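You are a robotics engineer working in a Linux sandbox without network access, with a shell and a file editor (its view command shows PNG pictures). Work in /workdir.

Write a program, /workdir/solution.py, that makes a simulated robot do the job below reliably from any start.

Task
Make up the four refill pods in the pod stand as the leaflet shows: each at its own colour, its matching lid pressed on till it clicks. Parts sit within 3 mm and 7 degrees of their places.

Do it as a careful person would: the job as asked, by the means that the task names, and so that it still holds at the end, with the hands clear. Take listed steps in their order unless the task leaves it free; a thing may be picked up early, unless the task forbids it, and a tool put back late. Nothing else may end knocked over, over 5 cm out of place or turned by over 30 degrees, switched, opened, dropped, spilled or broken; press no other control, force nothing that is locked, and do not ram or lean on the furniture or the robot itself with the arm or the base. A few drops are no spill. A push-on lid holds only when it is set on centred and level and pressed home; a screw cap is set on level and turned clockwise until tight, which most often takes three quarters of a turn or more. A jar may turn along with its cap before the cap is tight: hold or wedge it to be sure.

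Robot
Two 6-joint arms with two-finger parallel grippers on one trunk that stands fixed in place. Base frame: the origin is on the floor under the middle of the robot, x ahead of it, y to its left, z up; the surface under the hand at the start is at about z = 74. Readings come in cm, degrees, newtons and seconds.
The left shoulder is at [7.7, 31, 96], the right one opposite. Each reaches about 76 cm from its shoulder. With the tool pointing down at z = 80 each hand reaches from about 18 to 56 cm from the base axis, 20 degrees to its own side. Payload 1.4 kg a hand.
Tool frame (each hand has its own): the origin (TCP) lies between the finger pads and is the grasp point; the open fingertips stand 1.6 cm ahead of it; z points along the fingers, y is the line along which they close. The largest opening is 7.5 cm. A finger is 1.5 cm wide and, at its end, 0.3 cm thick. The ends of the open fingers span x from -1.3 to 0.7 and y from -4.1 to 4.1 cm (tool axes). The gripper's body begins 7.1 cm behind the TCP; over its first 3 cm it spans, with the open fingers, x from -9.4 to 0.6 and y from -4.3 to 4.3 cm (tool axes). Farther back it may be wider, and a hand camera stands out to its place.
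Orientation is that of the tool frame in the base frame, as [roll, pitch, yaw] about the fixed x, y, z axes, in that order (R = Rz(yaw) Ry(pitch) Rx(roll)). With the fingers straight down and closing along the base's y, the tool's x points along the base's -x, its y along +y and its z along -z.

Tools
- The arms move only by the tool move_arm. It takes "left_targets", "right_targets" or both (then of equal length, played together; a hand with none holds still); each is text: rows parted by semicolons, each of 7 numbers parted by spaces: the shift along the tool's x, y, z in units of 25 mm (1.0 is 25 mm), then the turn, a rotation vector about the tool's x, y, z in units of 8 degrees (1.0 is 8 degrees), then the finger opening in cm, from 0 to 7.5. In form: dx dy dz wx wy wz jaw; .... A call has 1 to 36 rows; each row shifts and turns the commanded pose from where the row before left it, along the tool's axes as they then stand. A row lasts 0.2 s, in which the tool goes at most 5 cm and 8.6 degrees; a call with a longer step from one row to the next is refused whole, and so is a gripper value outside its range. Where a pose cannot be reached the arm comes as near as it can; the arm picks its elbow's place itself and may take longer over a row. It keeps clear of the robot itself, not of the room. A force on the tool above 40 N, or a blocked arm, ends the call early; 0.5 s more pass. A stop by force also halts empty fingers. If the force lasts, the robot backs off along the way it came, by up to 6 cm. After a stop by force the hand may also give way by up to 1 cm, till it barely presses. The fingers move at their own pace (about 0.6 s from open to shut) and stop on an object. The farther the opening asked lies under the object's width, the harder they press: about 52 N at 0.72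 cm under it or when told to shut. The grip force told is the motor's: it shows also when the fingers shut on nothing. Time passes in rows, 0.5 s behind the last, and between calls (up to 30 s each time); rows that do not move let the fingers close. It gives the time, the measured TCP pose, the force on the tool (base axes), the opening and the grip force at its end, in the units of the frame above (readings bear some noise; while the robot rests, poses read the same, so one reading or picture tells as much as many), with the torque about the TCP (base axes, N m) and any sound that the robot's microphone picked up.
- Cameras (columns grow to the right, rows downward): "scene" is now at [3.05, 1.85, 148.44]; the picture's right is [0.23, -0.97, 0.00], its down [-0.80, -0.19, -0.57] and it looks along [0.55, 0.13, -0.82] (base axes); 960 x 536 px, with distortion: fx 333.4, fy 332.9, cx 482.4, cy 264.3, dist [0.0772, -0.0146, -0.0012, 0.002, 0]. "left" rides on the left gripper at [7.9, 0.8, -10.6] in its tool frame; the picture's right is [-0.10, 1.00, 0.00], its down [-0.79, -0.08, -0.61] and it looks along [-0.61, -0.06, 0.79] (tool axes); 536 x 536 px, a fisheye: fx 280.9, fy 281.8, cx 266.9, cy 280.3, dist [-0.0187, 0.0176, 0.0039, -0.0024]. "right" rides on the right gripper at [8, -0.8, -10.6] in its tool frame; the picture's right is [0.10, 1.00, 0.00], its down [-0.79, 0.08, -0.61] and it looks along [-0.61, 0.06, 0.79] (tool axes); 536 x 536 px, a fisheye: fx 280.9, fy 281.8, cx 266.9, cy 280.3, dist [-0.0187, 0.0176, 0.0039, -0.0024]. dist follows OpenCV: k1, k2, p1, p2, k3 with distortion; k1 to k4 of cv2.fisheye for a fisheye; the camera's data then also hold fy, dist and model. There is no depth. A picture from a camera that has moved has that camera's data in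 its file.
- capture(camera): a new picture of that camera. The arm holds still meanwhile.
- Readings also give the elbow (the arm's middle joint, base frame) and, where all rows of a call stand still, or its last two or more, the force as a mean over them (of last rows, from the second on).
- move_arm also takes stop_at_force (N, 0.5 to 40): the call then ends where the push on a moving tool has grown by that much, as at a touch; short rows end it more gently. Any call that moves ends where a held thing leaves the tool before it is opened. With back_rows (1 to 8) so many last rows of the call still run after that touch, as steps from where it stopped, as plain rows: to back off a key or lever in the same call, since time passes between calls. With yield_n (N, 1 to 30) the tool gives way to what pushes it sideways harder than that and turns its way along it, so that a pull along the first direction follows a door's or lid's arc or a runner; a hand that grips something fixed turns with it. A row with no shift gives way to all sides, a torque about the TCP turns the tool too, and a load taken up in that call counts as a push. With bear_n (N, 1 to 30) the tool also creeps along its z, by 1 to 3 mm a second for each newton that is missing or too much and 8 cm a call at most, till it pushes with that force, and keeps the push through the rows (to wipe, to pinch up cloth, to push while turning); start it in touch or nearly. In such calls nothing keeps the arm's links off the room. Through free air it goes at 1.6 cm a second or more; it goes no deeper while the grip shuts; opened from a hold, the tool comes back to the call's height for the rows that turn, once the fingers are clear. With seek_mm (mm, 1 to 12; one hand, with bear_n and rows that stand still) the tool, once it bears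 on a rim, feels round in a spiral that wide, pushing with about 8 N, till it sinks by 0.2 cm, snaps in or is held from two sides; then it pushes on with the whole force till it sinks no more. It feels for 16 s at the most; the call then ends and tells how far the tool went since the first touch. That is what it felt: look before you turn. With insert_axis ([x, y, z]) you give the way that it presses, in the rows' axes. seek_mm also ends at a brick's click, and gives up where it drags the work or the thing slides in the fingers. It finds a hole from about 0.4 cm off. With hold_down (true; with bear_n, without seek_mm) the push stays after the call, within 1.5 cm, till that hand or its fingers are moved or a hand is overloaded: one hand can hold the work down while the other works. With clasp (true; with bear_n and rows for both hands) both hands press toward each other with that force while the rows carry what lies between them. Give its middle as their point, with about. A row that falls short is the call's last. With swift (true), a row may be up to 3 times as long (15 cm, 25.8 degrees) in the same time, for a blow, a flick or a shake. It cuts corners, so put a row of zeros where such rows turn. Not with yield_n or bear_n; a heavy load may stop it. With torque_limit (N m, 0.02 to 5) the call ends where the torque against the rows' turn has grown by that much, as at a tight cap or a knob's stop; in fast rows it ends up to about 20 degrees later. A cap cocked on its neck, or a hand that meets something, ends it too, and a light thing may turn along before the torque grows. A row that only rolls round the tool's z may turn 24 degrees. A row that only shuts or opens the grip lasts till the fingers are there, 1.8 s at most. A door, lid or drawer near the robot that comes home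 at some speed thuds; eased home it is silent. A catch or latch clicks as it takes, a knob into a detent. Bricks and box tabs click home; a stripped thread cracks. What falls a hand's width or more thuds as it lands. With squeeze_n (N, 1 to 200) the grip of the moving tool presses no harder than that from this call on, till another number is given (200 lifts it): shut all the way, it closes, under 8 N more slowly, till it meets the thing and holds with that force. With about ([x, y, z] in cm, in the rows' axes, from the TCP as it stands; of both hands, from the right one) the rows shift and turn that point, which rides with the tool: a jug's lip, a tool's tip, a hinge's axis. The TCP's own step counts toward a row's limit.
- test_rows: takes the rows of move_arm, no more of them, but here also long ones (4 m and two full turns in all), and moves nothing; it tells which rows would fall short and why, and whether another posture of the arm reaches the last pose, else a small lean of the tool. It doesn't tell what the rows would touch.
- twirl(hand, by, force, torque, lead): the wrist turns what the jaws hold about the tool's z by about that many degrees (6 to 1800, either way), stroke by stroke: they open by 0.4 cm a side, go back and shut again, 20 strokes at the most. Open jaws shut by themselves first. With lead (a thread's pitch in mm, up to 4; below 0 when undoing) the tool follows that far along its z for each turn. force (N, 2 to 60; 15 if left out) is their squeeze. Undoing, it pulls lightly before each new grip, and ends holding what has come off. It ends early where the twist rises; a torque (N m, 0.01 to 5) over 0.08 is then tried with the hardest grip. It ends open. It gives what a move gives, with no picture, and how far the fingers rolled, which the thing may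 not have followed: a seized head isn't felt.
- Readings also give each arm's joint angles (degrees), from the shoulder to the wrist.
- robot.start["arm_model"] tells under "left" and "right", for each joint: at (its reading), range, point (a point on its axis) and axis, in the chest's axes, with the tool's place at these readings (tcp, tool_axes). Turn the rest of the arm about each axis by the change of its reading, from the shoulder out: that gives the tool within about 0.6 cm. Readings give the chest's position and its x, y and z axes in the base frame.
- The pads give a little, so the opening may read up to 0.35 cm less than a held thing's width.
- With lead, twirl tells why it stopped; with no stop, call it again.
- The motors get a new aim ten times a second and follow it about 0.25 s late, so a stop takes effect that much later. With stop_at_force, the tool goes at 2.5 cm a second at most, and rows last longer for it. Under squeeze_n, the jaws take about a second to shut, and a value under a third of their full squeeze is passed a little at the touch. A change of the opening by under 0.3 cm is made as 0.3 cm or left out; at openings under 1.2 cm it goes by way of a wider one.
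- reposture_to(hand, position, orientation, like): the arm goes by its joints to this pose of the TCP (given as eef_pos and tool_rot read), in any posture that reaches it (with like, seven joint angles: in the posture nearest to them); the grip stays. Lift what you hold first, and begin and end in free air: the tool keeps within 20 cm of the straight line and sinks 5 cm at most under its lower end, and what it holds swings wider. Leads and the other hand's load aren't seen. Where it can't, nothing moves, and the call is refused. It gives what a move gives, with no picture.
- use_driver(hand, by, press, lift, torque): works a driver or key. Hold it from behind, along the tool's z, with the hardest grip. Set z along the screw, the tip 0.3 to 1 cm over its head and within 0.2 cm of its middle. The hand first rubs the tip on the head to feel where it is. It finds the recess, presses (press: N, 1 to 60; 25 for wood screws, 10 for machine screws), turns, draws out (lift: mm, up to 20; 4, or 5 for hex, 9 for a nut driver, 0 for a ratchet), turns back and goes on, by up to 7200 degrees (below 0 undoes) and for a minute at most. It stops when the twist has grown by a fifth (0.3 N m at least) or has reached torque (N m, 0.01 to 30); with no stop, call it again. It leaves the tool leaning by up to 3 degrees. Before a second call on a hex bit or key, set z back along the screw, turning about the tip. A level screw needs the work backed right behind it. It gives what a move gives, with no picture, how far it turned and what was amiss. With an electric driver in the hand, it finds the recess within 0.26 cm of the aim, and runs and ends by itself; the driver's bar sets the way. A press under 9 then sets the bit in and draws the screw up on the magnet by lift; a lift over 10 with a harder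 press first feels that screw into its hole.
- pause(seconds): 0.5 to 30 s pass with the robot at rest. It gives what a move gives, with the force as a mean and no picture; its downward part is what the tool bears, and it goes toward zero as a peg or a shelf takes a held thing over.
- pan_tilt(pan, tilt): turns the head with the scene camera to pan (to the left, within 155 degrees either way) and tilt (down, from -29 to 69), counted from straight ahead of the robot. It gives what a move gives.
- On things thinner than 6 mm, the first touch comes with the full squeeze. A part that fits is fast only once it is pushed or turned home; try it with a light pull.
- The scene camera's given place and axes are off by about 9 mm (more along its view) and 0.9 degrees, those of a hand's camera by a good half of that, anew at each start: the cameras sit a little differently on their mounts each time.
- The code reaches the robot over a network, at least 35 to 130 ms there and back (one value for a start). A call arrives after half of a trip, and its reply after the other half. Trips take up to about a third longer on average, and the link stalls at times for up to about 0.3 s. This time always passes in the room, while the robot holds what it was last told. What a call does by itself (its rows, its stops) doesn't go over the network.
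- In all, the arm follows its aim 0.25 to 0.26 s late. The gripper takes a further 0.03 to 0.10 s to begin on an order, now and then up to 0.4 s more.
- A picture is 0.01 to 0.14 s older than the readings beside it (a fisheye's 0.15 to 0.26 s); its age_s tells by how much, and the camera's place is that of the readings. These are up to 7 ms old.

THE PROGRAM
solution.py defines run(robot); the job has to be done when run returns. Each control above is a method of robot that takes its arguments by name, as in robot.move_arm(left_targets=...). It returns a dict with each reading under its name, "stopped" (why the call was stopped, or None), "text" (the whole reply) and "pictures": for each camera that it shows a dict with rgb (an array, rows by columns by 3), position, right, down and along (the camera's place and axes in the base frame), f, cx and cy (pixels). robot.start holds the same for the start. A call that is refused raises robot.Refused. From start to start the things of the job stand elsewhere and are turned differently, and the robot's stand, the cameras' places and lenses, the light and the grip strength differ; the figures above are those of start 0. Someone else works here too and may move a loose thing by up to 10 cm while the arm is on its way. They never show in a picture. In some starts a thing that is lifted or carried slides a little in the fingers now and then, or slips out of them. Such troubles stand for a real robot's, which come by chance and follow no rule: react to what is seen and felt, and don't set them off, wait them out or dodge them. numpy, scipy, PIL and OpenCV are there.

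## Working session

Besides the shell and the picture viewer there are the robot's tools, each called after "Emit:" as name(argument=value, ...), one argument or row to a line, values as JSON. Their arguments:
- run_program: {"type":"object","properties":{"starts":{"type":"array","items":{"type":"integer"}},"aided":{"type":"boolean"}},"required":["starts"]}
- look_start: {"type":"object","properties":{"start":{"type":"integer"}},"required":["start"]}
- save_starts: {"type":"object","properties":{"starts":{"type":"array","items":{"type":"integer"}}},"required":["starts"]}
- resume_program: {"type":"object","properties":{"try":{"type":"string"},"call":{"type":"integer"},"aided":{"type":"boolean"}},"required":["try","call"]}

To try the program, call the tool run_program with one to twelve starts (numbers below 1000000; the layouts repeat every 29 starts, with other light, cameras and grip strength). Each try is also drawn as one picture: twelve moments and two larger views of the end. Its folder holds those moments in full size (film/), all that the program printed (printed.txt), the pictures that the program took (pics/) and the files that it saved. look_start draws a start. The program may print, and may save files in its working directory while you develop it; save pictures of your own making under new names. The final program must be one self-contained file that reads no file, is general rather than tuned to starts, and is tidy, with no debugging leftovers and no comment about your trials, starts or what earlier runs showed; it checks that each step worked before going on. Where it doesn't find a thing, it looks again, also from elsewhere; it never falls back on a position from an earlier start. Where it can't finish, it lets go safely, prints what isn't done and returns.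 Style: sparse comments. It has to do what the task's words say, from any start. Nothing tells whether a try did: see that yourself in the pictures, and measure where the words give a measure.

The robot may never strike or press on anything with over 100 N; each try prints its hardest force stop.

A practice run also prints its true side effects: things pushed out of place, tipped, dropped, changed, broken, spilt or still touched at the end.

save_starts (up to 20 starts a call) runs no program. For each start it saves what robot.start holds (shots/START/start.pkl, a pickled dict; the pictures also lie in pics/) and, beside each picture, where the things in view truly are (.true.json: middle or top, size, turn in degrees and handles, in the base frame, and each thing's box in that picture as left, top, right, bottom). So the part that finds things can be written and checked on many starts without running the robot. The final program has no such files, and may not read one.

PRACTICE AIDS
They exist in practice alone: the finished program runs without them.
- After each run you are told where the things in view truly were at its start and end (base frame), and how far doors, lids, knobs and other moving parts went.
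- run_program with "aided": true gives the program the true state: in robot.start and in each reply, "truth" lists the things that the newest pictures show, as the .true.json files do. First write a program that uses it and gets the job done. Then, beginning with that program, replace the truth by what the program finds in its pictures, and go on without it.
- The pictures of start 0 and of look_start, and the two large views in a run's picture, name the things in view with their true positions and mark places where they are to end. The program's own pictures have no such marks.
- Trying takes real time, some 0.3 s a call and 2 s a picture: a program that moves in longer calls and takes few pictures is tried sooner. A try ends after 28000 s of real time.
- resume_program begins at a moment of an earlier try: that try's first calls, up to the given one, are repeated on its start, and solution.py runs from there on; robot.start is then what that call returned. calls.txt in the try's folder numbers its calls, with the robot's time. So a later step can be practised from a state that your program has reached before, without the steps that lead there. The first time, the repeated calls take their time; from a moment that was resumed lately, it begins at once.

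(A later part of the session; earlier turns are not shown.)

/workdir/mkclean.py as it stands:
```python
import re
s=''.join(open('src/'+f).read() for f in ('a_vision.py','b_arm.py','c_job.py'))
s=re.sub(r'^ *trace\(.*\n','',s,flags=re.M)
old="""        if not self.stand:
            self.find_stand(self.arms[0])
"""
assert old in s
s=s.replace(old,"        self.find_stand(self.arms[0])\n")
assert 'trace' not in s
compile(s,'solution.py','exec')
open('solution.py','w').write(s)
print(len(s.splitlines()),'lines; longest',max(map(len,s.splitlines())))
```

View /workdir/tmp/a.png

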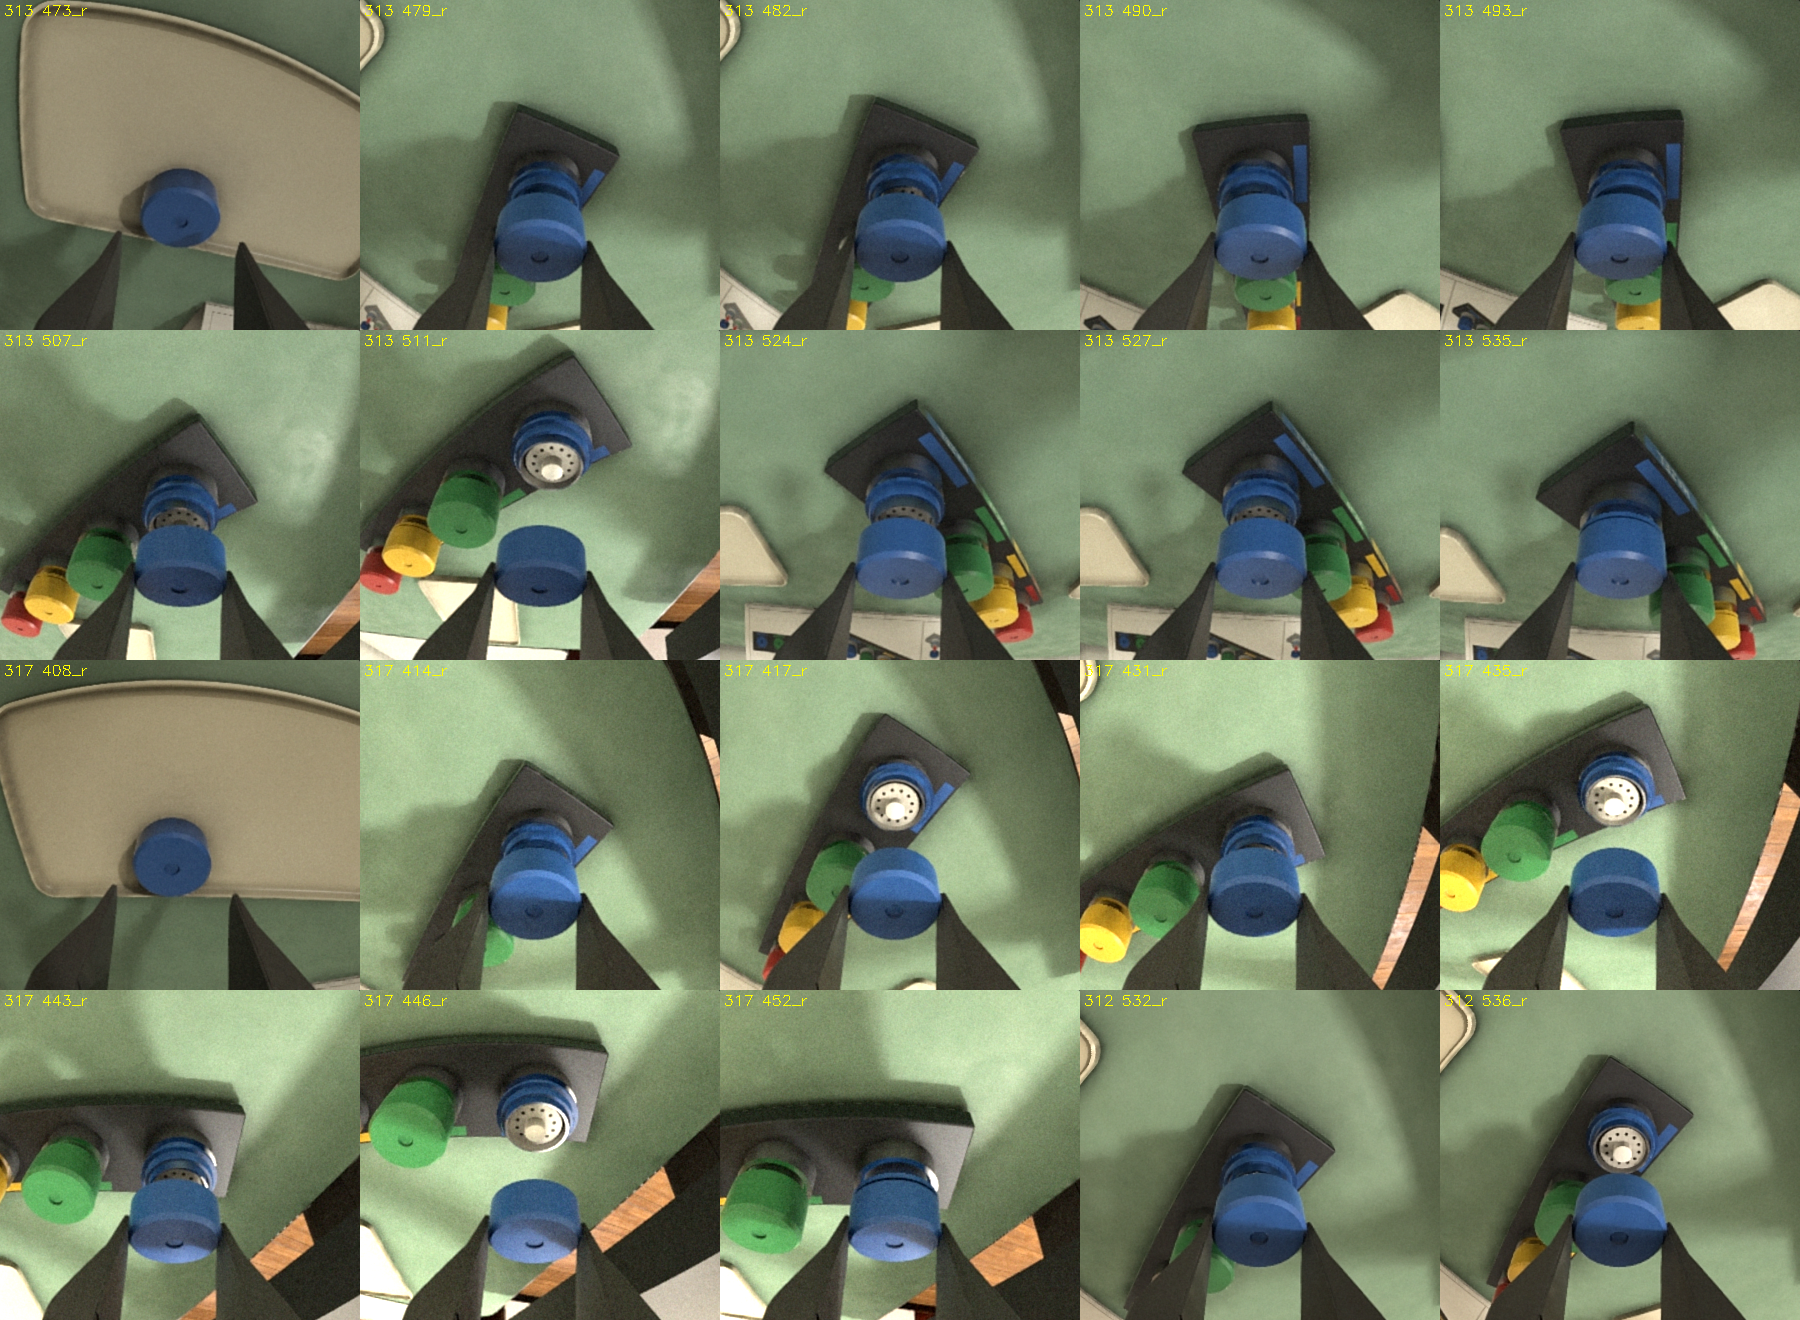

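```bash
cd /workdir && cat mk.sh; cat src/z_dev.py; grep -n "trace(" src/*.py | cut -c1-220
```

```text
#!/bin/sh
# [MODE=drops] mk.sh [checkpoint] : dev build
cat src/a_vision.py src/b_arm.py src/c_job.py src/z_dev.py > solution.py
echo "MODE = '$MODE'" >> solution.py
cat src/y_drops.py >> solution.py
[ -n "$1" ] && echo "RESUME = '/workdir/$1'" >> solution.py
exit 0


# ---------------------------------------------------------------- development hooks
import pickle as _pickle, time as _time, traceback as _tb, os as _os
np.set_printoptions(suppress=True, precision=2, linewidth=200)


def log(*a):
    with open('debug.txt', 'a') as f:
        print(*[round(float(x), 2) if isinstance(x, (float, np.floating)) else x for x in a], file=f)


class Recorder:
    def __init__(self, robot):
        self._r, self.start, self.Refused, self.n, self.rec, self.truth = robot, robot.start, robot.Refused, 0, [], robot.start.get('truth')
        global REC
        REC = self

    def __getattr__(self, name):
        def call(**k):
            self.n += 1
            if self.n > 1150:
                log('CAP')
                raise SystemExit('call cap')
            r = getattr(self._r, name)(**k)
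            s = dict(r)
            if r.get('pictures'):
                s['pictures'] = {c: {a: b for a, b in p.items() if a != 'rgb'} for c, p in r['pictures'].items()}
            self.rec.append((name, k, s))
            if r.get('truth'):
                self.truth = r['truth']
            if name != 'capture':
                extra = [l for l in r['text'].split('\n') if l and not l.startswith(('left_', 'right_', 'time', 'chest', 'head', 'left joints', 'right joints', 'truth'))]
                if extra:
                    log('   #%d' % self.n, extra)
            return r
        return call

    def save(self):
        _pickle.dump(dict(start=dict(self.start), rec=self.rec, states=self.states), open('rec.pkl', 'wb'))


def overlay(view, bodies, sc=2):
    im = cv2.resize(np.clip(view.rgb[..., ::-1] * 120, 0, 255).astype(np.uint8), None, fx=sc, fy=sc, interpolation=cv2.INTER_CUBIC)
    for b in bodies:
        P, g, m, f, t = view.measure(b, 1.5)
        for u, ok in zip(view.project(P), f & (np.abs(m) < .9)):
            cv2.circle(im, tuple(np.round(((u + .5) * sc - .5) * 16).astype(int)), 12, (0, 255, 255) if ok else (255, 0, 255), -1, cv2.LINE_AA, 4)
    return im


NAMES = {'cup': 'pod cup', 'lid': 'pod lid', 'basket': 'coffee basket', 'disc': 'spreader disc', 'stand': 'pod stand'}


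View.bodies = property(lambda v: [b for b in v.occluders if b.kind == 'stand' or b.seated])


def true_of(b):
    T = [t for t in (REC.truth or []) if t['name'] == NAMES[b.kind]]
    if not T:
        return ''
    t = min(T, key=lambda t: flat_distance(t['centre'], b.pos if b.kind == 'stand' else b.middle()))
    return 'TRUE %s %s tilt %s' % (t['centre'][:2], t['foot_top_z'], t['tilt']) + (' yaw %s' % t['yaw'] if b.kind == 'stand' else '')


def trace(what, arm, *a):
    n = '#%d' % REC.n
    if what in ('parts', 'stand', 'held', 'pod', 'fallen', 'spot'):
        view, bodies = a
        if what == 'parts':
            log(n, what, arm.side, 'moved', view.moved[:3], view.moved[3:] / DEG, '|', '; '.join('%s %.1f %.1f %.2f m%.2f' % (b, *b.pos, b.match) for b in bodies))
        elif what == 'stand':
            b = bodies[0]
            log(n, what, b.pos, b.yaw() / DEG, 'm', b.match, b.seen, 'moved', view.moved[:3], view.moved[3:] / DEG)
        elif what in ('fallen', 'spot'):
            b = bodies[0]
            log(n, what, str(b), b.middle(), 'lean', b.lean() / DEG, 'head', np.arctan2(b.rot[1, 2], b.rot[0, 2]) / DEG, 'm', b.match, true_of(b))
        else:
            for b in bodies:
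                log(n, what, str(b), b.pos, 'lean', b.rot[:2, 2] / DEG, 'm', b.match, b.seen, 'moved', b.moved[:3], true_of(b))
        key = REC.n
        if getattr(REC, 'key', None) != key:
            REC.key, REC.bodies = key, []
        REC.bodies += view.bodies if what == 'stand' else bodies
        cv2.imwrite('v%03d.jpg' % key, overlay(view, REC.bodies)[:760], [cv2.IMWRITE_JPEG_QUALITY, 85])
    elif what == 'checkpoint':
        _pickle.dump(freeze(a[0], {}), open('ck%03d.pkl' % (REC.n + REC.base), 'wb'))
    elif what == 'settle':
        log(n, what, arm.pose()[0] - a[0], 'F', arm.force, 'w', arm.opening)
    elif what == 'grip':
        log(n, what, arm.opening)
    elif what == 'plan':
        log('\n' + n, 'PLAN', arm.side, str(a[0]), a[0].pos, '->', a[1], 'tilt', a[2][0] / DEG, 'swing', (a[2][1] - arm.bearing(a[0].pos)) / DEG)
    else:
        log(n, what.upper(), *a)
        if what == 'trouble' and not isinstance(a[0], Trouble):
            log(_tb.format_exc())
            raise SystemExit(_tb.format_exc()[-400:])


def freeze(o, memo):
    if isinstance(o, (Job, Arm, Body)):
        if id(o) not in memo:
            memo[id(o)] = d = {'__c': type(o).__name__}
            d.update({k: freeze(v, memo) for k, v in vars(o).items() if k != 'robot'})
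        return memo[id(o)]
    if isinstance(o, dict):
        return {k: freeze(v, memo) for k, v in o.items()}
    return type(o)(freeze(v, memo) for v in o) if isinstance(o, (list, tuple)) else o


def thaw(o, memo, robot):
    if isinstance(o, dict) and '__c' in o:
        if id(o) not in memo:
            memo[id(o)] = x = object.__new__(globals()[o['__c']])
            x.__dict__.update({k: thaw(v, memo, robot) for k, v in o.items() if k != '__c'})
            if o['__c'] in ('Job', 'Arm'):
                x.robot = robot
        return memo[id(o)]
    if isinstance(o, dict):
        return {k: thaw(v, memo, robot) for k, v in o.items()}
    return type(o)(thaw(v, memo, robot) for v in o) if isinstance(o, (list, tuple)) else o


_look = Job.look


def _look_hook(self, arm):
    REC.states[REC.n + 2] = freeze(self, {}), arm.side
    return _look(self, arm)


Job.look = _look_hook


def _run(robot):
    robot.states = {}
    robot.base = 0
    if RESUME:
        jobs = [(thaw(_pickle.load(open('/workdir/' + p.replace('/workdir/', ''), 'rb')), {}, robot), p) for p in RESUME.split(',')]
        job, path = min(jobs, key=lambda j: sum(np.linalg.norm(a.read_pos - robot.start.get(a.side + '_eef_pos', a.read_pos)) for a in j[0].arms))
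        robot.base = int(path.split('ck')[-1][:-4])
        log('RESUME', path)
        for k, v in NEW_FIELDS.items():
            job.__dict__.setdefault(k, v)
        for arm in job.arms:
            arm.__dict__.setdefault('right_bound', -47.0 if arm.side == 'right' else -21.0)
    else:
        job = Job(robot)
    job.attempt(job.work)
    job.finish()


NEW_FIELDS = {'depots': [], 'trying': None, 'slipped': False, 'balks': [], 'vain_presses': dict.fromkeys(COLOURS, 0)}
Part.fallen = False
RESUME = ''


def run(robot):
    rec = Recorder(robot)
    t0 = _time.time()
    try:
        _run(rec)
    except BaseException:
        log(_tb.format_exc())
        print(_tb.format_exc()[-600:])
    finally:
        rec.save()
        log('calls', rec.n, 'wall', _time.time() - t0, 'cpu', _time.process_time())
src/c_job.py:111:        trace('parts', arm, view, found)
src/c_job.py:142:            trace('fallen', arm, view, [max(fits, key=lambda fit: fit.match)])
src/c_job.py:164:        trace('stand', arm, view, [stand])
src/c_job.py:183:            trace('held', arm, view, [part])
src/c_job.py:210:        trace('pod', None, view, [part])
src/c_job.py:302:        trace('settle', arm, pos)
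src/c_job.py:444:        trace('plan', arm, part, 'up roll %d' % (grasp[2] / DEG), grasp[1::-1])
src/c_job.py:450:        trace('fallen', arm, view, [part])
src/c_job.py:497:        trace('grip', arm)
src/c_job.py:523:            trace('spot', arm, view, [view.held])
src/c_job.py:535:        trace('settle', arm, pose[0])
src/c_job.py:632:            trace('settle', arm, touch)
src/c_job.py:648:        trace('checkpoint', None, self)
src/c_job.py:662:                    trace('plan', arm, part, colour, plan)
src/c_job.py:669:                trace('plan', arm, part, spot.pos, plan)
src/c_job.py:685:            trace('trouble', None, trouble)
src/z_dev.py:66:def trace(what, arm, *a):
```

```bash
cd /workdir && ./mk.sh && tail -5 solution.py
```

```text
    def _release_hook(self, arm):
        SLIP['in'] = None
        _release(self, arm)

    Job.grasp, Arm.send, Job.release = _grasp_hook, _send_hook, _release_hook
```

Emit:
run_program(
  starts=[312,313,317],
  aided=true,
)

```text
start 312: the program ran to its end; ended at 686 s after 440 calls; force stops 0; side effects: none; picture: runs/032_start312/film.png
truly, at the start (base frame, cm): pod stand middle [46.6, 9.9, 75.8], turned -157.0 degrees; pod cup middle [51.1, 34.3, 76.1], turned -2.0 degrees; coffee basket middle [45.7, 49.5, 76.3], turned 129.0 degrees; spreader disc middle [43.5, -12.1, 75.0], turned 0.0 degrees; pod cup middle [44.3, 57.4, 76.1], turned -2.0 degrees; coffee basket middle [43.5, 34.6, 76.3], turned -2.0 degrees; spreader disc middle [43.5, -27.3, 75.0], turned 0.0 degrees; pod cup middle [43.8, 42.2, 76.1], turned -2.0 degrees; coffee basket middle [51.9, 57.1, 76.3], turned -2.0 degrees; spreader disc middle [52.0, -20.8, 75.0], turned 122.0 degrees; pod cup middle [53.1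, 51.1, 76.1], turned 79.0 degrees; coffee basket middle [51.4, 41.9, 76.3], turned -2.0 degrees; spreader disc middle [51.1, -34.9, 75.0], turned 0.0 degrees; pod lid middle [43.5, -34.9, 75.6], turned 0.0 degrees; pod lid middle [51.1, -12.1, 75.6], turned 0.0 degrees; pod lid middle [43.5, -19.7, 75.6], turned 0.0 degrees
truly, at the end (base frame, cm): pod stand middle [46.6, 9.9, 75.8], turned -157.0 degrees; pod cup middle [57.4, 14.6, 77.7], turned -23.0 degrees; coffee basket middle [43.1, 8.4, 78.2], turned 70.0 degrees; pod cup middle [50.2, 11.5, 77.7], turned -63.0 degrees; coffee basket middle [35.9, 5.4, 78.2], turned -52.0 degrees; spreader disc middle [35.9, 5.5, 80.1], turned 43.0 degrees; pod cup middle [43.1, 8.4, 77.7], turned -51.0 degrees; pod cup middle [35.9, 5.4, 77.7], turned -17.0 degrees; spreader disc middle [43.0, 8.4, 80.1], turned 51.0 degrees; pod lid middle [57.4, 14.7, 80.1], turned 100.0 degrees; pod lid middle [50.2, 11.5, 80.0], turned 53.0 degrees; pod lid middle [43.1, 8.4, 80.0], turned 31.0 degrees; pod lid middle [35.9, 5.4, 80.0], turned 39.0 degrees; pod tray middle [47.7, 45.8, 74.6], turned -92.0 degrees; pod lid tray middle [47.3, -23.5, 74.6], turned -90.0 degrees
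red pod: made up, lid clicked
yellow pod: made up, lid clicked
green pod: made up, lid clicked
blue pod: made up, lid clicked

start 313: the program ran to its end; ended at 760 s after 471 calls; force stops 0; side effects: none; picture: runs/032_start313/film.png
truly, at the start (base frame, cm): pod stand middle [45.9, 18.7, 75.8], turned -143.0 degrees; pod cup middle [52.4, 38.9, 76.1], turned -2.0 degrees; coffee basket middle [44.1, 53.3, 76.3], turned -172.0 degrees; spreader disc middle [45.5, -6.3, 75.0], turned 7.0 degrees; pod cup middle [45.7, 62.0, 76.1], turned -2.0 degrees; coffee basket middle [44.8, 39.2, 76.3], turned -2.0 degrees; spreader disc middle [43.5, -22.3, 75.0], turned 0.0 degrees; pod cup middle [45.1, 46.8, 76.1], turned -2.0 degrees; coffee basket middle [53.3, 61.7, 76.3], turned -2.0 degrees; spreader disc middle [49.9, -16.4, 75.0], turned 28.0 degrees; pod cup middle [53.0, 54.1, 76.1], turned -2.0 degrees; coffee basket middle [52.7, 46.5, 76.3], turned -2.0 degrees; spreader disc middle [51.1, -29.9, 75.0], turned 0.0 degrees; pod lid middle [43.5, -29.9, 75.6], turned 0.0 degrees; pod lid middle [51.1, -7.1, 75.6], turned 0.0 degrees; pod lid middle [43.5, -14.7, 75.6], turned 0.0 degrees
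truly, at the end (base frame, cm): pod stand middle [45.9, 18.7, 75.8], turned -143.0 degrees; pod cup middle [55.3, 25.7, 77.7], turned -17.0 degrees; pod cup middle [49.1, 21.1, 77.7], turned -52.0 degrees; coffee basket middle [36.6, 11.7, 78.2], turned -46.0 degrees; pod cup middle [42.8, 16.3, 77.7], turned -46.0 degrees; spreader disc middle [36.6, 11.7, 80.1], turned 63.0 degrees; pod cup middle [36.6, 11.7, 77.7], turned -60.0 degrees; pod lid middle [55.3, 25.7, 80.1], turned 89.0 degrees; pod lid middle [49.1, 21.1, 80.0], turned 71.0 degrees; pod lid middle [42.8, 16.3, 80.0], turned 57.0 degrees; pod lid middle [36.6, 11.7, 80.0], turned 42.0 degrees; pod lid tray middle [47.3, -18.5, 74.6], turned -90.0 degrees; pod tray middle [49.1, 50.5, 74.6], turned -92.0 degrees
Trouble: the basket slipped out of the hand
red pod: made up, lid clicked
yellow pod: made up, lid clicked
green pod: made up, lid clicked
blue pod: made up, lid clicked

start 317: the program ran to its end; ended at 693 s after 434 calls; force stops 0; side effects: none; picture: runs/032_start317/film.png
truly, at the start (base frame, cm): pod stand middle [40.6, 3.9, 75.8], turned -159.0 degrees; pod cup middle [52.8, 30.8, 76.1], turned 15.0 degrees; coffee basket middle [41.2, 42.1, 76.3], turned -114.0 degrees; spreader disc middle [41.7, -17.9, 75.0], turned -135.0 degrees; pod cup middle [39.4, 50.7, 76.1], turned 15.0 degrees; coffee basket middle [45.5, 28.8, 76.3], turned 15.0 degrees; spreader disc middle [43.5, -32.3, 75.0], turned 0.0 degrees; pod cup middle [43.5, 36.1, 76.1], turned 15.0 degrees; coffee basket middle [46.7, 52.8, 76.3], turned 15.0 degrees; spreader disc middle [51.1, -24.7, 75.0], turned 0.0 degrees; pod cup middle [48.8, 45.5, 76.1], turned 15.0 degrees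; coffee basket middle [52.2, 40.0, 76.3], turned 178.0 degrees; spreader disc middle [51.1, -39.9, 75.0], turned 0.0 degrees; pod lid middle [43.5, -39.9, 75.6], turned 0.0 degrees; pod lid middle [51.1, -17.1, 75.6], turned 0.0 degrees; pod lid middle [43.5, -24.7, 75.6], turned 0.0 degrees
truly, at the end (base frame, cm): pod stand middle [40.6, 3.9, 75.8], turned -159.0 degrees; pod cup middle [51.5, 8.1, 77.7], turned -11.0 degrees; pod cup middle [44.3, 5.4, 77.7], turned -51.0 degrees; coffee basket middle [36.9, 2.5, 78.2], turned -26.0 degrees; spreader disc middle [37.0, 2.5, 80.1], turned 50.0 degrees; pod cup middle [37.0, 2.5, 77.7], turned -35.0 degrees; coffee basket middle [44.3, 5.4, 78.2], turned -50.0 degrees; spreader disc middle [44.4, 5.3, 80.1], turned 36.0 degrees; pod cup middle [29.7, -0.3, 77.7], turned -56.0 degrees; pod lid middle [51.5, 8.1, 80.0], turned 81.0 degrees; pod lid middle [44.3, 5.4, 80.0], turned 27.0 degrees; pod lid middle [37.0, 2.5, 80.0], turned 39.0 degrees; pod lid middle [29.7, -0.3, 80.0], turned 0.0 degrees; pod tray middle [46.1, 40.8, 74.6], turned -75.0 degrees; pod lid tray middle [47.3, -28.5, 74.6], turned -90.0 degrees
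Trouble: the lid did not sit right
red pod: made up, lid clicked
yellow pod: made up, lid clicked
green pod: made up, lid clicked
blue pod: made up, lid clicked
```

```bash
cd /workdir && python mkclean.py; for s in 312 313 317; do echo "=== $s"; awk '/PLAN.*blue lid/{p=1} p' runs/032_start$s/debug.txt | cut -c1-200 | head -70; done
```

```text
1648 lines; longest 120
=== 312
#412 PLAN right blue lid [ 50.64 -28.07  74.41] -> blue tilt 8.0 swing 0.0
#415 parts right moved [-0.02 -0.    0.04] [0.1  0.02 0.03] | blue lid 50.9 -27.9 74.26 m0.92
#416 settle [-0.02 -0.11  0.  ] F [-0.4  0.   0.6] w 6.44
#417 settle [-0.05 -0.03 -0.09] F [-0.3 -0.4  0.8] w 6.44
#418 grip 4.88
#421 stand [47.12  9.42 74.  ] -158.96 m 0.83 19 moved [ 0.01  0.03 -0.04] [0.17 0.05 0.04]
#421 held blue lid [36.3   5.56 81.54] lean [-0.31 -0.16] m 0.92 77 moved [ 0.04  0.04 -0.13] TRUE [43.1, 8.4] [78.8, 81.2] tilt 0
#422 settle [-0.03 -0.08  0.05] F [-1.5 -3.6 -1.2] w 4.77
#424 stand [47.15  9.48 74.  ] -159.05 m 0.89 28 moved [-0.01 -0.   -0.01] [-0.05 -0.17 -0.03]
#424 held blue lid [37.5   6.94 84.11] lean [-0.68 -0.1 ] m 0.91 77 moved [ 0.02  0.04 -0.06] TRUE [43.1, 8.4] [78.8, 81.2] tilt 0
#425 settle [ 0.03 -0.01  0.03] F [-1.1 -1.5 -0.2] w 5.0
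#426 settle [-0.09 -0.11  0.03] F [-1.4 -2.6  0.2] w 5.0
#427 settle [-0.04  0.05  0.11] F [-2.9 -2.   0.9] w 5.0
#429 held blue lid [36.1   5.24 79.06] lean [0.34 0.41] m 0.78 79 moved [-0.04 -0.06  0.09] TRUE [43.1, 8.4] [78.8, 81.2] tilt 0
#429 held blue lid [36.07  5.2  79.11] lean [0.48 0.73] m 0.87 79 moved [-0.06 -0.1   0.15] TRUE [43.1, 8.4] [78.8, 81.2] tilt 0
#433 stand [46.99  9.37 74.03] -158.7 m 0.91 45 moved [ 0.01  0.01 -0.29] [-0.28  0.03 -0.07]
#433 pod blue lid [36.02  5.04 79.07] lean [ 0.29 -0.05] m 0.96 82 moved [-0.04 -0.06  0.12] TRUE [43.1, 8.4] [78.8, 81.2] tilt 0
#435 settle [-0.1  -0.02  0.07] F [-0.6  0.2  0.6] w 0.0
#436 settle [-0.15 -0.01 -0.24] F [0.6 1.4 9.9] w 0.0
#437 settle [-0.09 -0.1  -0.3 ] F [-1.8 -1.1 11.4] w 0.0
   #438 ['heard: snap']
#438 settle [-0.09 -0.11 -0.47] F [ 1.7  1.5 17.4] w 0.0
calls 440 wall 1335.43 cpu 93.04
=== 313
#440 PLAN right blue lid [ 50.97 -22.21  74.36] -> blue tilt 16.0 swing 0.0
#444 parts right moved [0.02 0.01 0.01] [ 0.12  0.04 -0.04] | blue lid 50.9 -22.4 74.35 m0.93
#445 settle [0.11 0.18 0.14] F [-0.3 -0.6  0.4] w 6.55
#446 settle [-0.05  0.04 -0.01] F [-1.5  0.2  0. ] w 6.55
#447 grip 4.79
#450 stand [46.82 19.16 73.99] -143.38 m 0.75 26 moved [0.02 0.   0.07] [ 0.08 -0.25  0.18]
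#450 held blue lid [37.68 12.31 81.53] lean [-0.69 -0.47] m 0.84 75 moved [0.1  0.15 0.03] TRUE [36.8, 11.9] [81.4, 83.9] tilt 1
#451 settle [-0.07 -0.11 -0.37] F [-1.2 -1.3 -0.5] w 5.0
#453 stand [46.86 19.14 74.  ] -143.56 m 0.93 28 moved [-0.   -0.    0.01] [-0.06 -0.15  0.05]
#453 held blue lid [37.34 11.93 81.28] lean [0.02 0.69] m 0.9 78 moved [-0.05 -0.09  0.08] TRUE [36.5, 11.6] [81.0, 83.6] tilt 2
#454 settle [-0.    0.04  0.22] F [1.3 2.4 0. ] w 5.0
#455 settle [0.01 0.03 0.18] F [-0.6  0.1  1.1] w 5.0
#456 settle [-0.15 -0.08  0.13] F [1.1 1.9 6. ] w 5.0
#458 held blue lid [37.43 12.02 78.97] lean [-0.38  0.3 ] m 0.85 78 moved [0.   0.   0.01] TRUE [36.7, 11.7] [78.9, 81.3] tilt 1
#462 stand [46.64 18.93 74.03] -143.21 m 0.89 39 moved [ 0.05  0.05 -0.27] [ 0.   -0.2  -0.02]
#462 pod blue lid [37.42 11.96 79.01] lean [-0.53 -0.05] m 0.96 81 moved [-0.01 -0.03  0.05] TRUE [36.6, 11.7] [78.9, 81.3] tilt 0
#464 settle [0.12 0.   0.32] F [-0.6 -1.3  1.4] w 0.0
#465 settle [ 0.12  0.04 -0.2 ] F [1.7 1.2 7. ] w 0.0
#466 settle [ 0.11  0.07 -0.29] F [-0.3  0.9 12.7] w 0.0
#467 settle [ 0.15  0.09 -0.36] F [ 0.2  0.2 14.9] w 0.0
#468 settle [ 0.15  0.06 -0.44] F [-1.1 -0.6 19.5] w 0.0
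   #469 ['heard: snap']
#469 settle [ 0.12  0.02 -0.63] F [-1.3 -2.1 22.5] w 0.0
calls 471 wall 1398.68 cpu 102.03
=== 317
#365 PLAN right blue lid [ 50.36 -32.39  74.38] -> blue tilt 8.0 swing 0.0
#368 parts right moved [-0.01  0.    0.05] [ 0.14 -0.03  0.01] | blue lid 50.4 -32.7 74.23 m0.88
#369 settle [-0.1   0.05  0.12] F [-0.2  0.3  1.2] w 6.38
#370 settle [-0.09  0.01 -0.08] F [-1.8 -0.3  0.4] w 6.38
#371 grip 4.9
#374 stand [39.95  3.85 74.  ] -157.12 m 0.82 19 moved [ 0.01 -0.01  0.03] [ 0.05  0.02 -0.03]
#374 held blue lid [29.38 -0.78 81.68] lean [-0.64  0.06] m 0.96 78 moved [-0.   -0.03  0.11] TRUE [37.0, 2.5] [78.8, 81.2] tilt 0
#375 settle [ 0.06 -0.02 -0.16] F [-1.1 -1.8 -0.2] w 5.04
#377 stand [39.95  3.97 74.  ] -157.34 m 0.58 32 moved [ 0.   -0.01  0.01] [ 0.01 -0.    0.  ]
#377 held blue lid [31.23  1.93 84.01] lean [-0.38  0.22] m 0.99 78 moved [-0.   -0.02  0.02] TRUE [37.0, 2.5] [78.8, 81.2] tilt 0
#379 settle [-0.03 -0.03 -0.08] F [-0.8 -1.3  0.2] w 5.04
#380 settle [-0.1  -0.05  0.08] F [-1.1 -0.5  2.1] w 5.04
#381 settle [0.03 0.05 0.29] F [-0.9  0.4  8.3] w 5.04
#383 held blue lid [29.19 -0.2  79.25] lean [0.93 0.72] m 0.3 79 moved [0.   0.1  0.05] TRUE [37.0, 2.5] [78.8, 81.2] tilt 0
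#383 held blue lid [28.96 -0.63 78.  ] lean [1.06 0.07] m 0.45 88 moved [-0.23 -0.35 -1.2 ] TRUE [37.0, 2.5] [78.8, 81.2] tilt 0
#387 stand [39.82  3.92 74.02] -156.84 m 0.64 42 moved [ 0.   -0.01 -0.24] [ 0.    0.   -0.02]
#387 pod blue lid [29.14 -0.54 78.89] lean [-0.72 -0.16] m 0.33 85 moved [ 0.06  0.14 -0.02] TRUE [37.0, 2.5] [78.8, 81.2] tilt 0
#390 stand [39.86  4.02 74.02] -156.71 m 0.62 50 moved [-0.02 -0.05 -0.2 ] [0.17 0.06 0.02]
#390 pod blue lid [29.19 -0.43 79.05] lean [-0.51  0.92] m 0.4 82 moved [0.07 0.19 0.15] TRUE [37.0, 2.5] [78.8, 81.2] tilt 0
#393 settle [0.16 0.1  0.13] F [ 0.  -0.7  0. ] w 6.3
#394 settle [-0.1  -0.06 -0.02] F [-1.  -1.1  1.3] w 6.3
#395 grip 5.06
#395 TROUBLE the lid did not sit right
#398 spot blue lid [ 34.57 -15.74  83.74] lean 7.05 head -154.64 m 0.0 TRUE [37.0, 2.5] [78.8, 81.2] tilt 0
#401 settle [-0.36 -0.01  0.05] F [-0.5  0.2  4.8] w 5.02
#406 parts right moved [-0.01  0.   -0.01] [-0.01  0.03  0.  ] | blue lid 34.7 -16.0 74.02 m0.86

#406 PLAN right blue lid [ 34.66 -15.99  74.02] -> blue tilt 8.0 swing 0.0
#409 parts right moved [ 0.03  0.02 -0.06] [ 0.01 -0.05 -0.  ] | blue lid 34.2 -16.3 74.15 m0.96
#410 settle [-0.13  0.    0.05] F [-1.1  0.6  0.6] w 6.59
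#411 settle [-0.02 -0.03  0.01] F [-0.7 -0.7  0.8] w 6.59
#412 grip 4.86
#415 stand [39.89  3.72 74.01] -157.37 m 0.82 20 moved [-0.    0.02 -0.07] [0.07 0.07 0.07]
#415 held blue lid [29.11 -0.62 81.6 ] lean [-0.29 -0.7 ] m 0.94 79 moved [ 0.01  0.   -0.1 ] TRUE [37.0, 2.5] [78.8, 81.2] tilt 0
#416 settle [ 0.    0.01 -0.1 ] F [-1.4 -2.3 -0.5] w 4.86
#418 stand [40.06  3.84 74.  ] -157.33 m 0.78 31 moved [-0.01 -0.01  0.03] [-0.01 -0.1  -0.01]
#418 held blue lid [31.03  1.69 84.08] lean [-0.36 -0.31] m 0.91 79 moved [ 0.01  0.03 -0.04] TRUE [37.0, 2.5] [78.8, 81.2] tilt 0
#419 settle [-0.01 -0.06  0.05] F [-0.5  0.   0.5] w 5.04
#420 settle [-0.03  0.05  0.07] F [ 0.4  0.4 -0.2] w 5.04
#421 settle [-0.09 -0.03  0.17] F [0.7 0.5 4.9] w 5.06
#423 held blue lid [29.12 -0.77 79.12] lean [1.38 2.68] m 0.81 81 moved [-0.02 -0.07  0.06] TRUE [37.0, 2.5] [78.8, 81.2] tilt 0
#427 stand [39.86  3.74 74.02] -157.03 m 0.86 48 moved [ 0.01  0.01 -0.23] [-0.16  0.08 -0.01]
#427 pod blue lid [29.02 -0.94 79.06] lean [0.11 0.18] m 0.93 82 moved [-0.05 -0.07  0.12] TRUE [37.0, 2.5] [78.8, 81.2] tilt 0
#429 settle [-0.08 -0.07  0.19] F [-0.6 -0.8 -0.7] w 0.0
#430 settle [-0.12 -0.14 -0.14] F [ 0.4 -0.1  9.8] w 0.0
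#431 settle [-0.17 -0.17 -0.26] F [-0.1  0.9 18.2] w 0.0
   #432 ['heard: snap']
#432 settle [-0.17 -0.14 -0.39] F [ 1.5  0.6 22.9] w 0.0
calls 434 wall 1366.03 cpu 104.01
```

```bash
cd /workdir && python - <<'E'
import cv2,numpy as np
ims=[cv2.imread('runs/032_start317/v%03d.jpg'%n)[120:700,260:800] for n in (374,377,383,387,415,418)]
cv2.imwrite('tmp/a.png',np.vstack([np.hstack(ims[:3]),np.hstack(ims[3:])]))
E
grep -E "stand \[" runs/032_start317/debug.txt | cut -c1-130 | tail -32; cat off.py
```

```text
#123 stand [40.12  3.6  74.01] -157.77 m 0.93 164 moved [-0.   -0.01 -0.05] [ 0.17 -0.11 -0.01]
#136 stand [40.07  3.52 74.01] -157.87 m 0.95 165 moved [ 0.    0.01 -0.1 ] [ 0.22 -0.05  0.02]
#145 stand [40.    3.61 74.01] -157.79 m 0.95 167 moved [ 0.01 -0.   -0.1 ] [ 0.19 -0.22 -0.01]
#157 stand [39.93  3.54 74.02] -157.88 m 0.94 164 moved [ 0.01  0.02 -0.19] [ 0.26 -0.16  0.02]
#184 stand [39.95  3.46 74.  ] -158.0 m 0.94 136 moved [-0.01  0.01  0.02] [-0.08  0.03 -0.01]
#187 stand [39.94  3.4  74.  ] -158.06 m 0.91 135 moved [-0.    0.01  0.02] [-0.05  0.03 -0.  ]
#196 stand [39.93  3.46 74.  ] -157.96 m 0.94 151 moved [ 0.   -0.01 -0.02] [-0.18  0.03 -0.01]
#206 stand [40.2   3.72 74.01] -157.24 m 0.91 75 moved [-0.61 -0.22 -0.33] [-0.12 -0.69 -0.18]
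#209 stand [40.25  3.69 74.  ] -157.19 m 0.95 79 moved [-0.02  0.04 -0.01] [-0.04 -0.48  0.04]
#216 stand [40.23  3.74 74.  ] -157.09 m 0.92 106 moved [ 0.01 -0.02  0.03] [ 0.02 -0.27 -0.01]
#225 stand [40.09  3.81 74.01] -157.18 m 0.92 70 moved [ 0.01 -0.05 -0.14] [-0.07 -0.37 -0.13]
#228 stand [40.11  3.8  74.01] -157.22 m 0.92 69 moved [-0.02 -0.01 -0.11] [-0.01 -0.28 -0.03]
#235 stand [40.1   3.87 74.01] -157.15 m 0.88 93 moved [-0.01 -0.02 -0.16] [ 0.03 -0.13 -0.03]
#244 stand [39.96  3.82 74.01] -157.25 m 0.88 26 moved [ 0.02 -0.01 -0.17] [-0.23  0.03 -0.  ]
#247 stand [39.97  3.96 74.01] -157.08 m 0.93 84 moved [-0.02 -0.05 -0.12] [-0.05 -0.19 -0.05]
#255 stand [39.85  3.95 74.01] -157.1 m 0.85 41 moved [ 0.01 -0.02 -0.13] [-0.11  0.1   0.  ]
#280 stand [40.17  3.48 74.  ] -157.98 m 0.93 102 moved [-0.03  0.06  0.04] [ 0.17 -0.11 -0.03]
#283 stand [40.15  3.51 74.  ] -157.95 m 0.93 103 moved [ 0.   -0.    0.03] [ 0.09 -0.09 -0.01]
#292 stand [40.18  3.59 74.01] -157.77 m 0.91 103 moved [-0.01 -0.01 -0.1 ] [ 0.12  0.17 -0.01]
#309 stand [40.3   3.65 74.  ] -157.39 m 0.93 64 moved [-0.01 -0.01  0.05] [ 0.01 -0.17 -0.01]
#312 stand [40.37  3.67 74.  ] -157.33 m 0.92 65 moved [-0.   -0.    0.01] [ 0.09 -0.24  0.01]
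#326 stand [40.31  3.69 74.01] -157.39 m 0.92 82 moved [ 0.   -0.   -0.14] [-0.29  0.28  0.01]
#342 stand [40.1   3.73 74.01] -157.16 m 0.91 69 moved [ 0.02 -0.   -0.07] [-0.01 -0.14 -0.04]
#345 stand [40.1   3.77 74.  ] -157.14 m 0.89 69 moved [-0.   -0.   -0.04] [ 0.03 -0.17 -0.01]
#359 stand [40.09  3.76 74.02] -157.24 m 0.93 94 moved [ 0.    0.   -0.16] [-0.21  0.17  0.01]
#374 stand [39.95  3.85 74.  ] -157.12 m 0.82 19 moved [ 0.01 -0.01  0.03] [ 0.05  0.02 -0.03]
#377 stand [39.95  3.97 74.  ] -157.34 m 0.58 32 moved [ 0.   -0.01  0.01] [ 0.01 -0.    0.  ]
#387 stand [39.82  3.92 74.02] -156.84 m 0.64 42 moved [ 0.   -0.01 -0.24] [ 0.    0.   -0.02]
#390 stand [39.86  4.02 74.02] -156.71 m 0.62 50 moved [-0.02 -0.05 -0.2 ] [0.17 0.06 0.02]
#415 stand [39.89  3.72 74.01] -157.37 m 0.82 20 moved [-0.    0.02 -0.07] [0.07 0.07 0.07]
#418 stand [40.06  3.84 74.  ] -157.33 m 0.78 31 moved [-0.01 -0.01  0.03] [-0.01 -0.1  -0.01]
#427 stand [39.86  3.74 74.02] -157.03 m 0.86 48 moved [ 0.01  0.01 -0.23] [-0.16  0.08 -0.01]
"""Offline access to recorded states: for r in Run(name): job,arm = r.at(n)."""
import sys,os,pickle,glob,cv2,numpy as np
_src=open('/workdir/solution.py').read().split("\nRESUME = '/")[0]
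exec(compile(_src,'/workdir/solution.py','exec'),globals())
Job.look=_look
LOG=[]
def log(*a): LOG.append(' '.join(str(round(float(x),2)) if isinstance(x,(float,np.floating)) else str(x) for x in a))
class Run:
    def __init__(s,name):
        s.d=d=glob.glob('/workdir/runs/'+name+'*')[0]; s.name=os.path.basename(d); L=pickle.load(open(d+'/rec.pkl','rb')); s.rec=L['rec']; s.states=L['states']; s.start=L['start']
        pics=sorted([p for p in glob.glob(d+'/pics/*.png') if not os.path.basename(p).startswith('000')],key=lambda p:int(os.path.basename(p).split('_')[0]))
        caps=[i+1 for i,r in enumerate(s.rec) if r[2].get('pictures')]; s.pic=dict(zip(caps,pics[len(pics)-len(caps):]))
        s.lines={}
        for l in open(d+'/debug.txt'):
            if l.startswith('#'): s.lines.setdefault(int(l[1:].split()[0]),[]).append(l)
    def having(s,word): return [n for n in s.states if n in s.pic and any(word in l for l in s.lines.get(n,[]))]
    def at(s,n):
        global REC
        s.n=n; s.base=0; s.truth=s.rec[n-1][2].get('truth'); REC=s
        st,side=s.states[n]; job=thaw(st,{},s)
        for k,v in NEW_FIELDS.items(): job.__dict__.setdefault(k,v)
        for a in job.arms: a.__dict__.setdefault('right_bound',-47.0 if a.side=='right' else -21.0)
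        if 'pods' in vars(job):
            job.counts={c:len(p) for c,p in job.pods.items()}
            if job.stand: job.stand=Stand(job.stand.pos,job.stand.yaw(),job.counts)
        return job,job.arms[side=='right']
    def pause(s,seconds):
        return next(r[2] for r in s.rec[:s.n][::-1] if 'left_eef_pos' in r[2])
    def capture(s,camera):
        r=dict(s.rec[s.n-1][2]); r['pictures']={c:dict(p,rgb=cv2.imread(s.pic[s.n])[...,::-1].copy()) for c,p in r['pictures'].items()}; return r
    def true(s,kind,pos):
        T=[t for t in s.truth or [] if t['name']==NAMES[kind]]
        if T:
            t=min(T,key=lambda t:np.linalg.norm(np.array(t['centre'])-pos))
            if np.linalg.norm(np.array(t['centre'])-pos)<3: return t
def runs(*names): return [Run(os.path.basename(d)) for n in names for d in sorted(glob.glob('/workdir/runs/'+n+'*'))]
os.makedirs('/workdir/tmp/rp',exist_ok=True); os.chdir('/workdir/tmp/rp')
```

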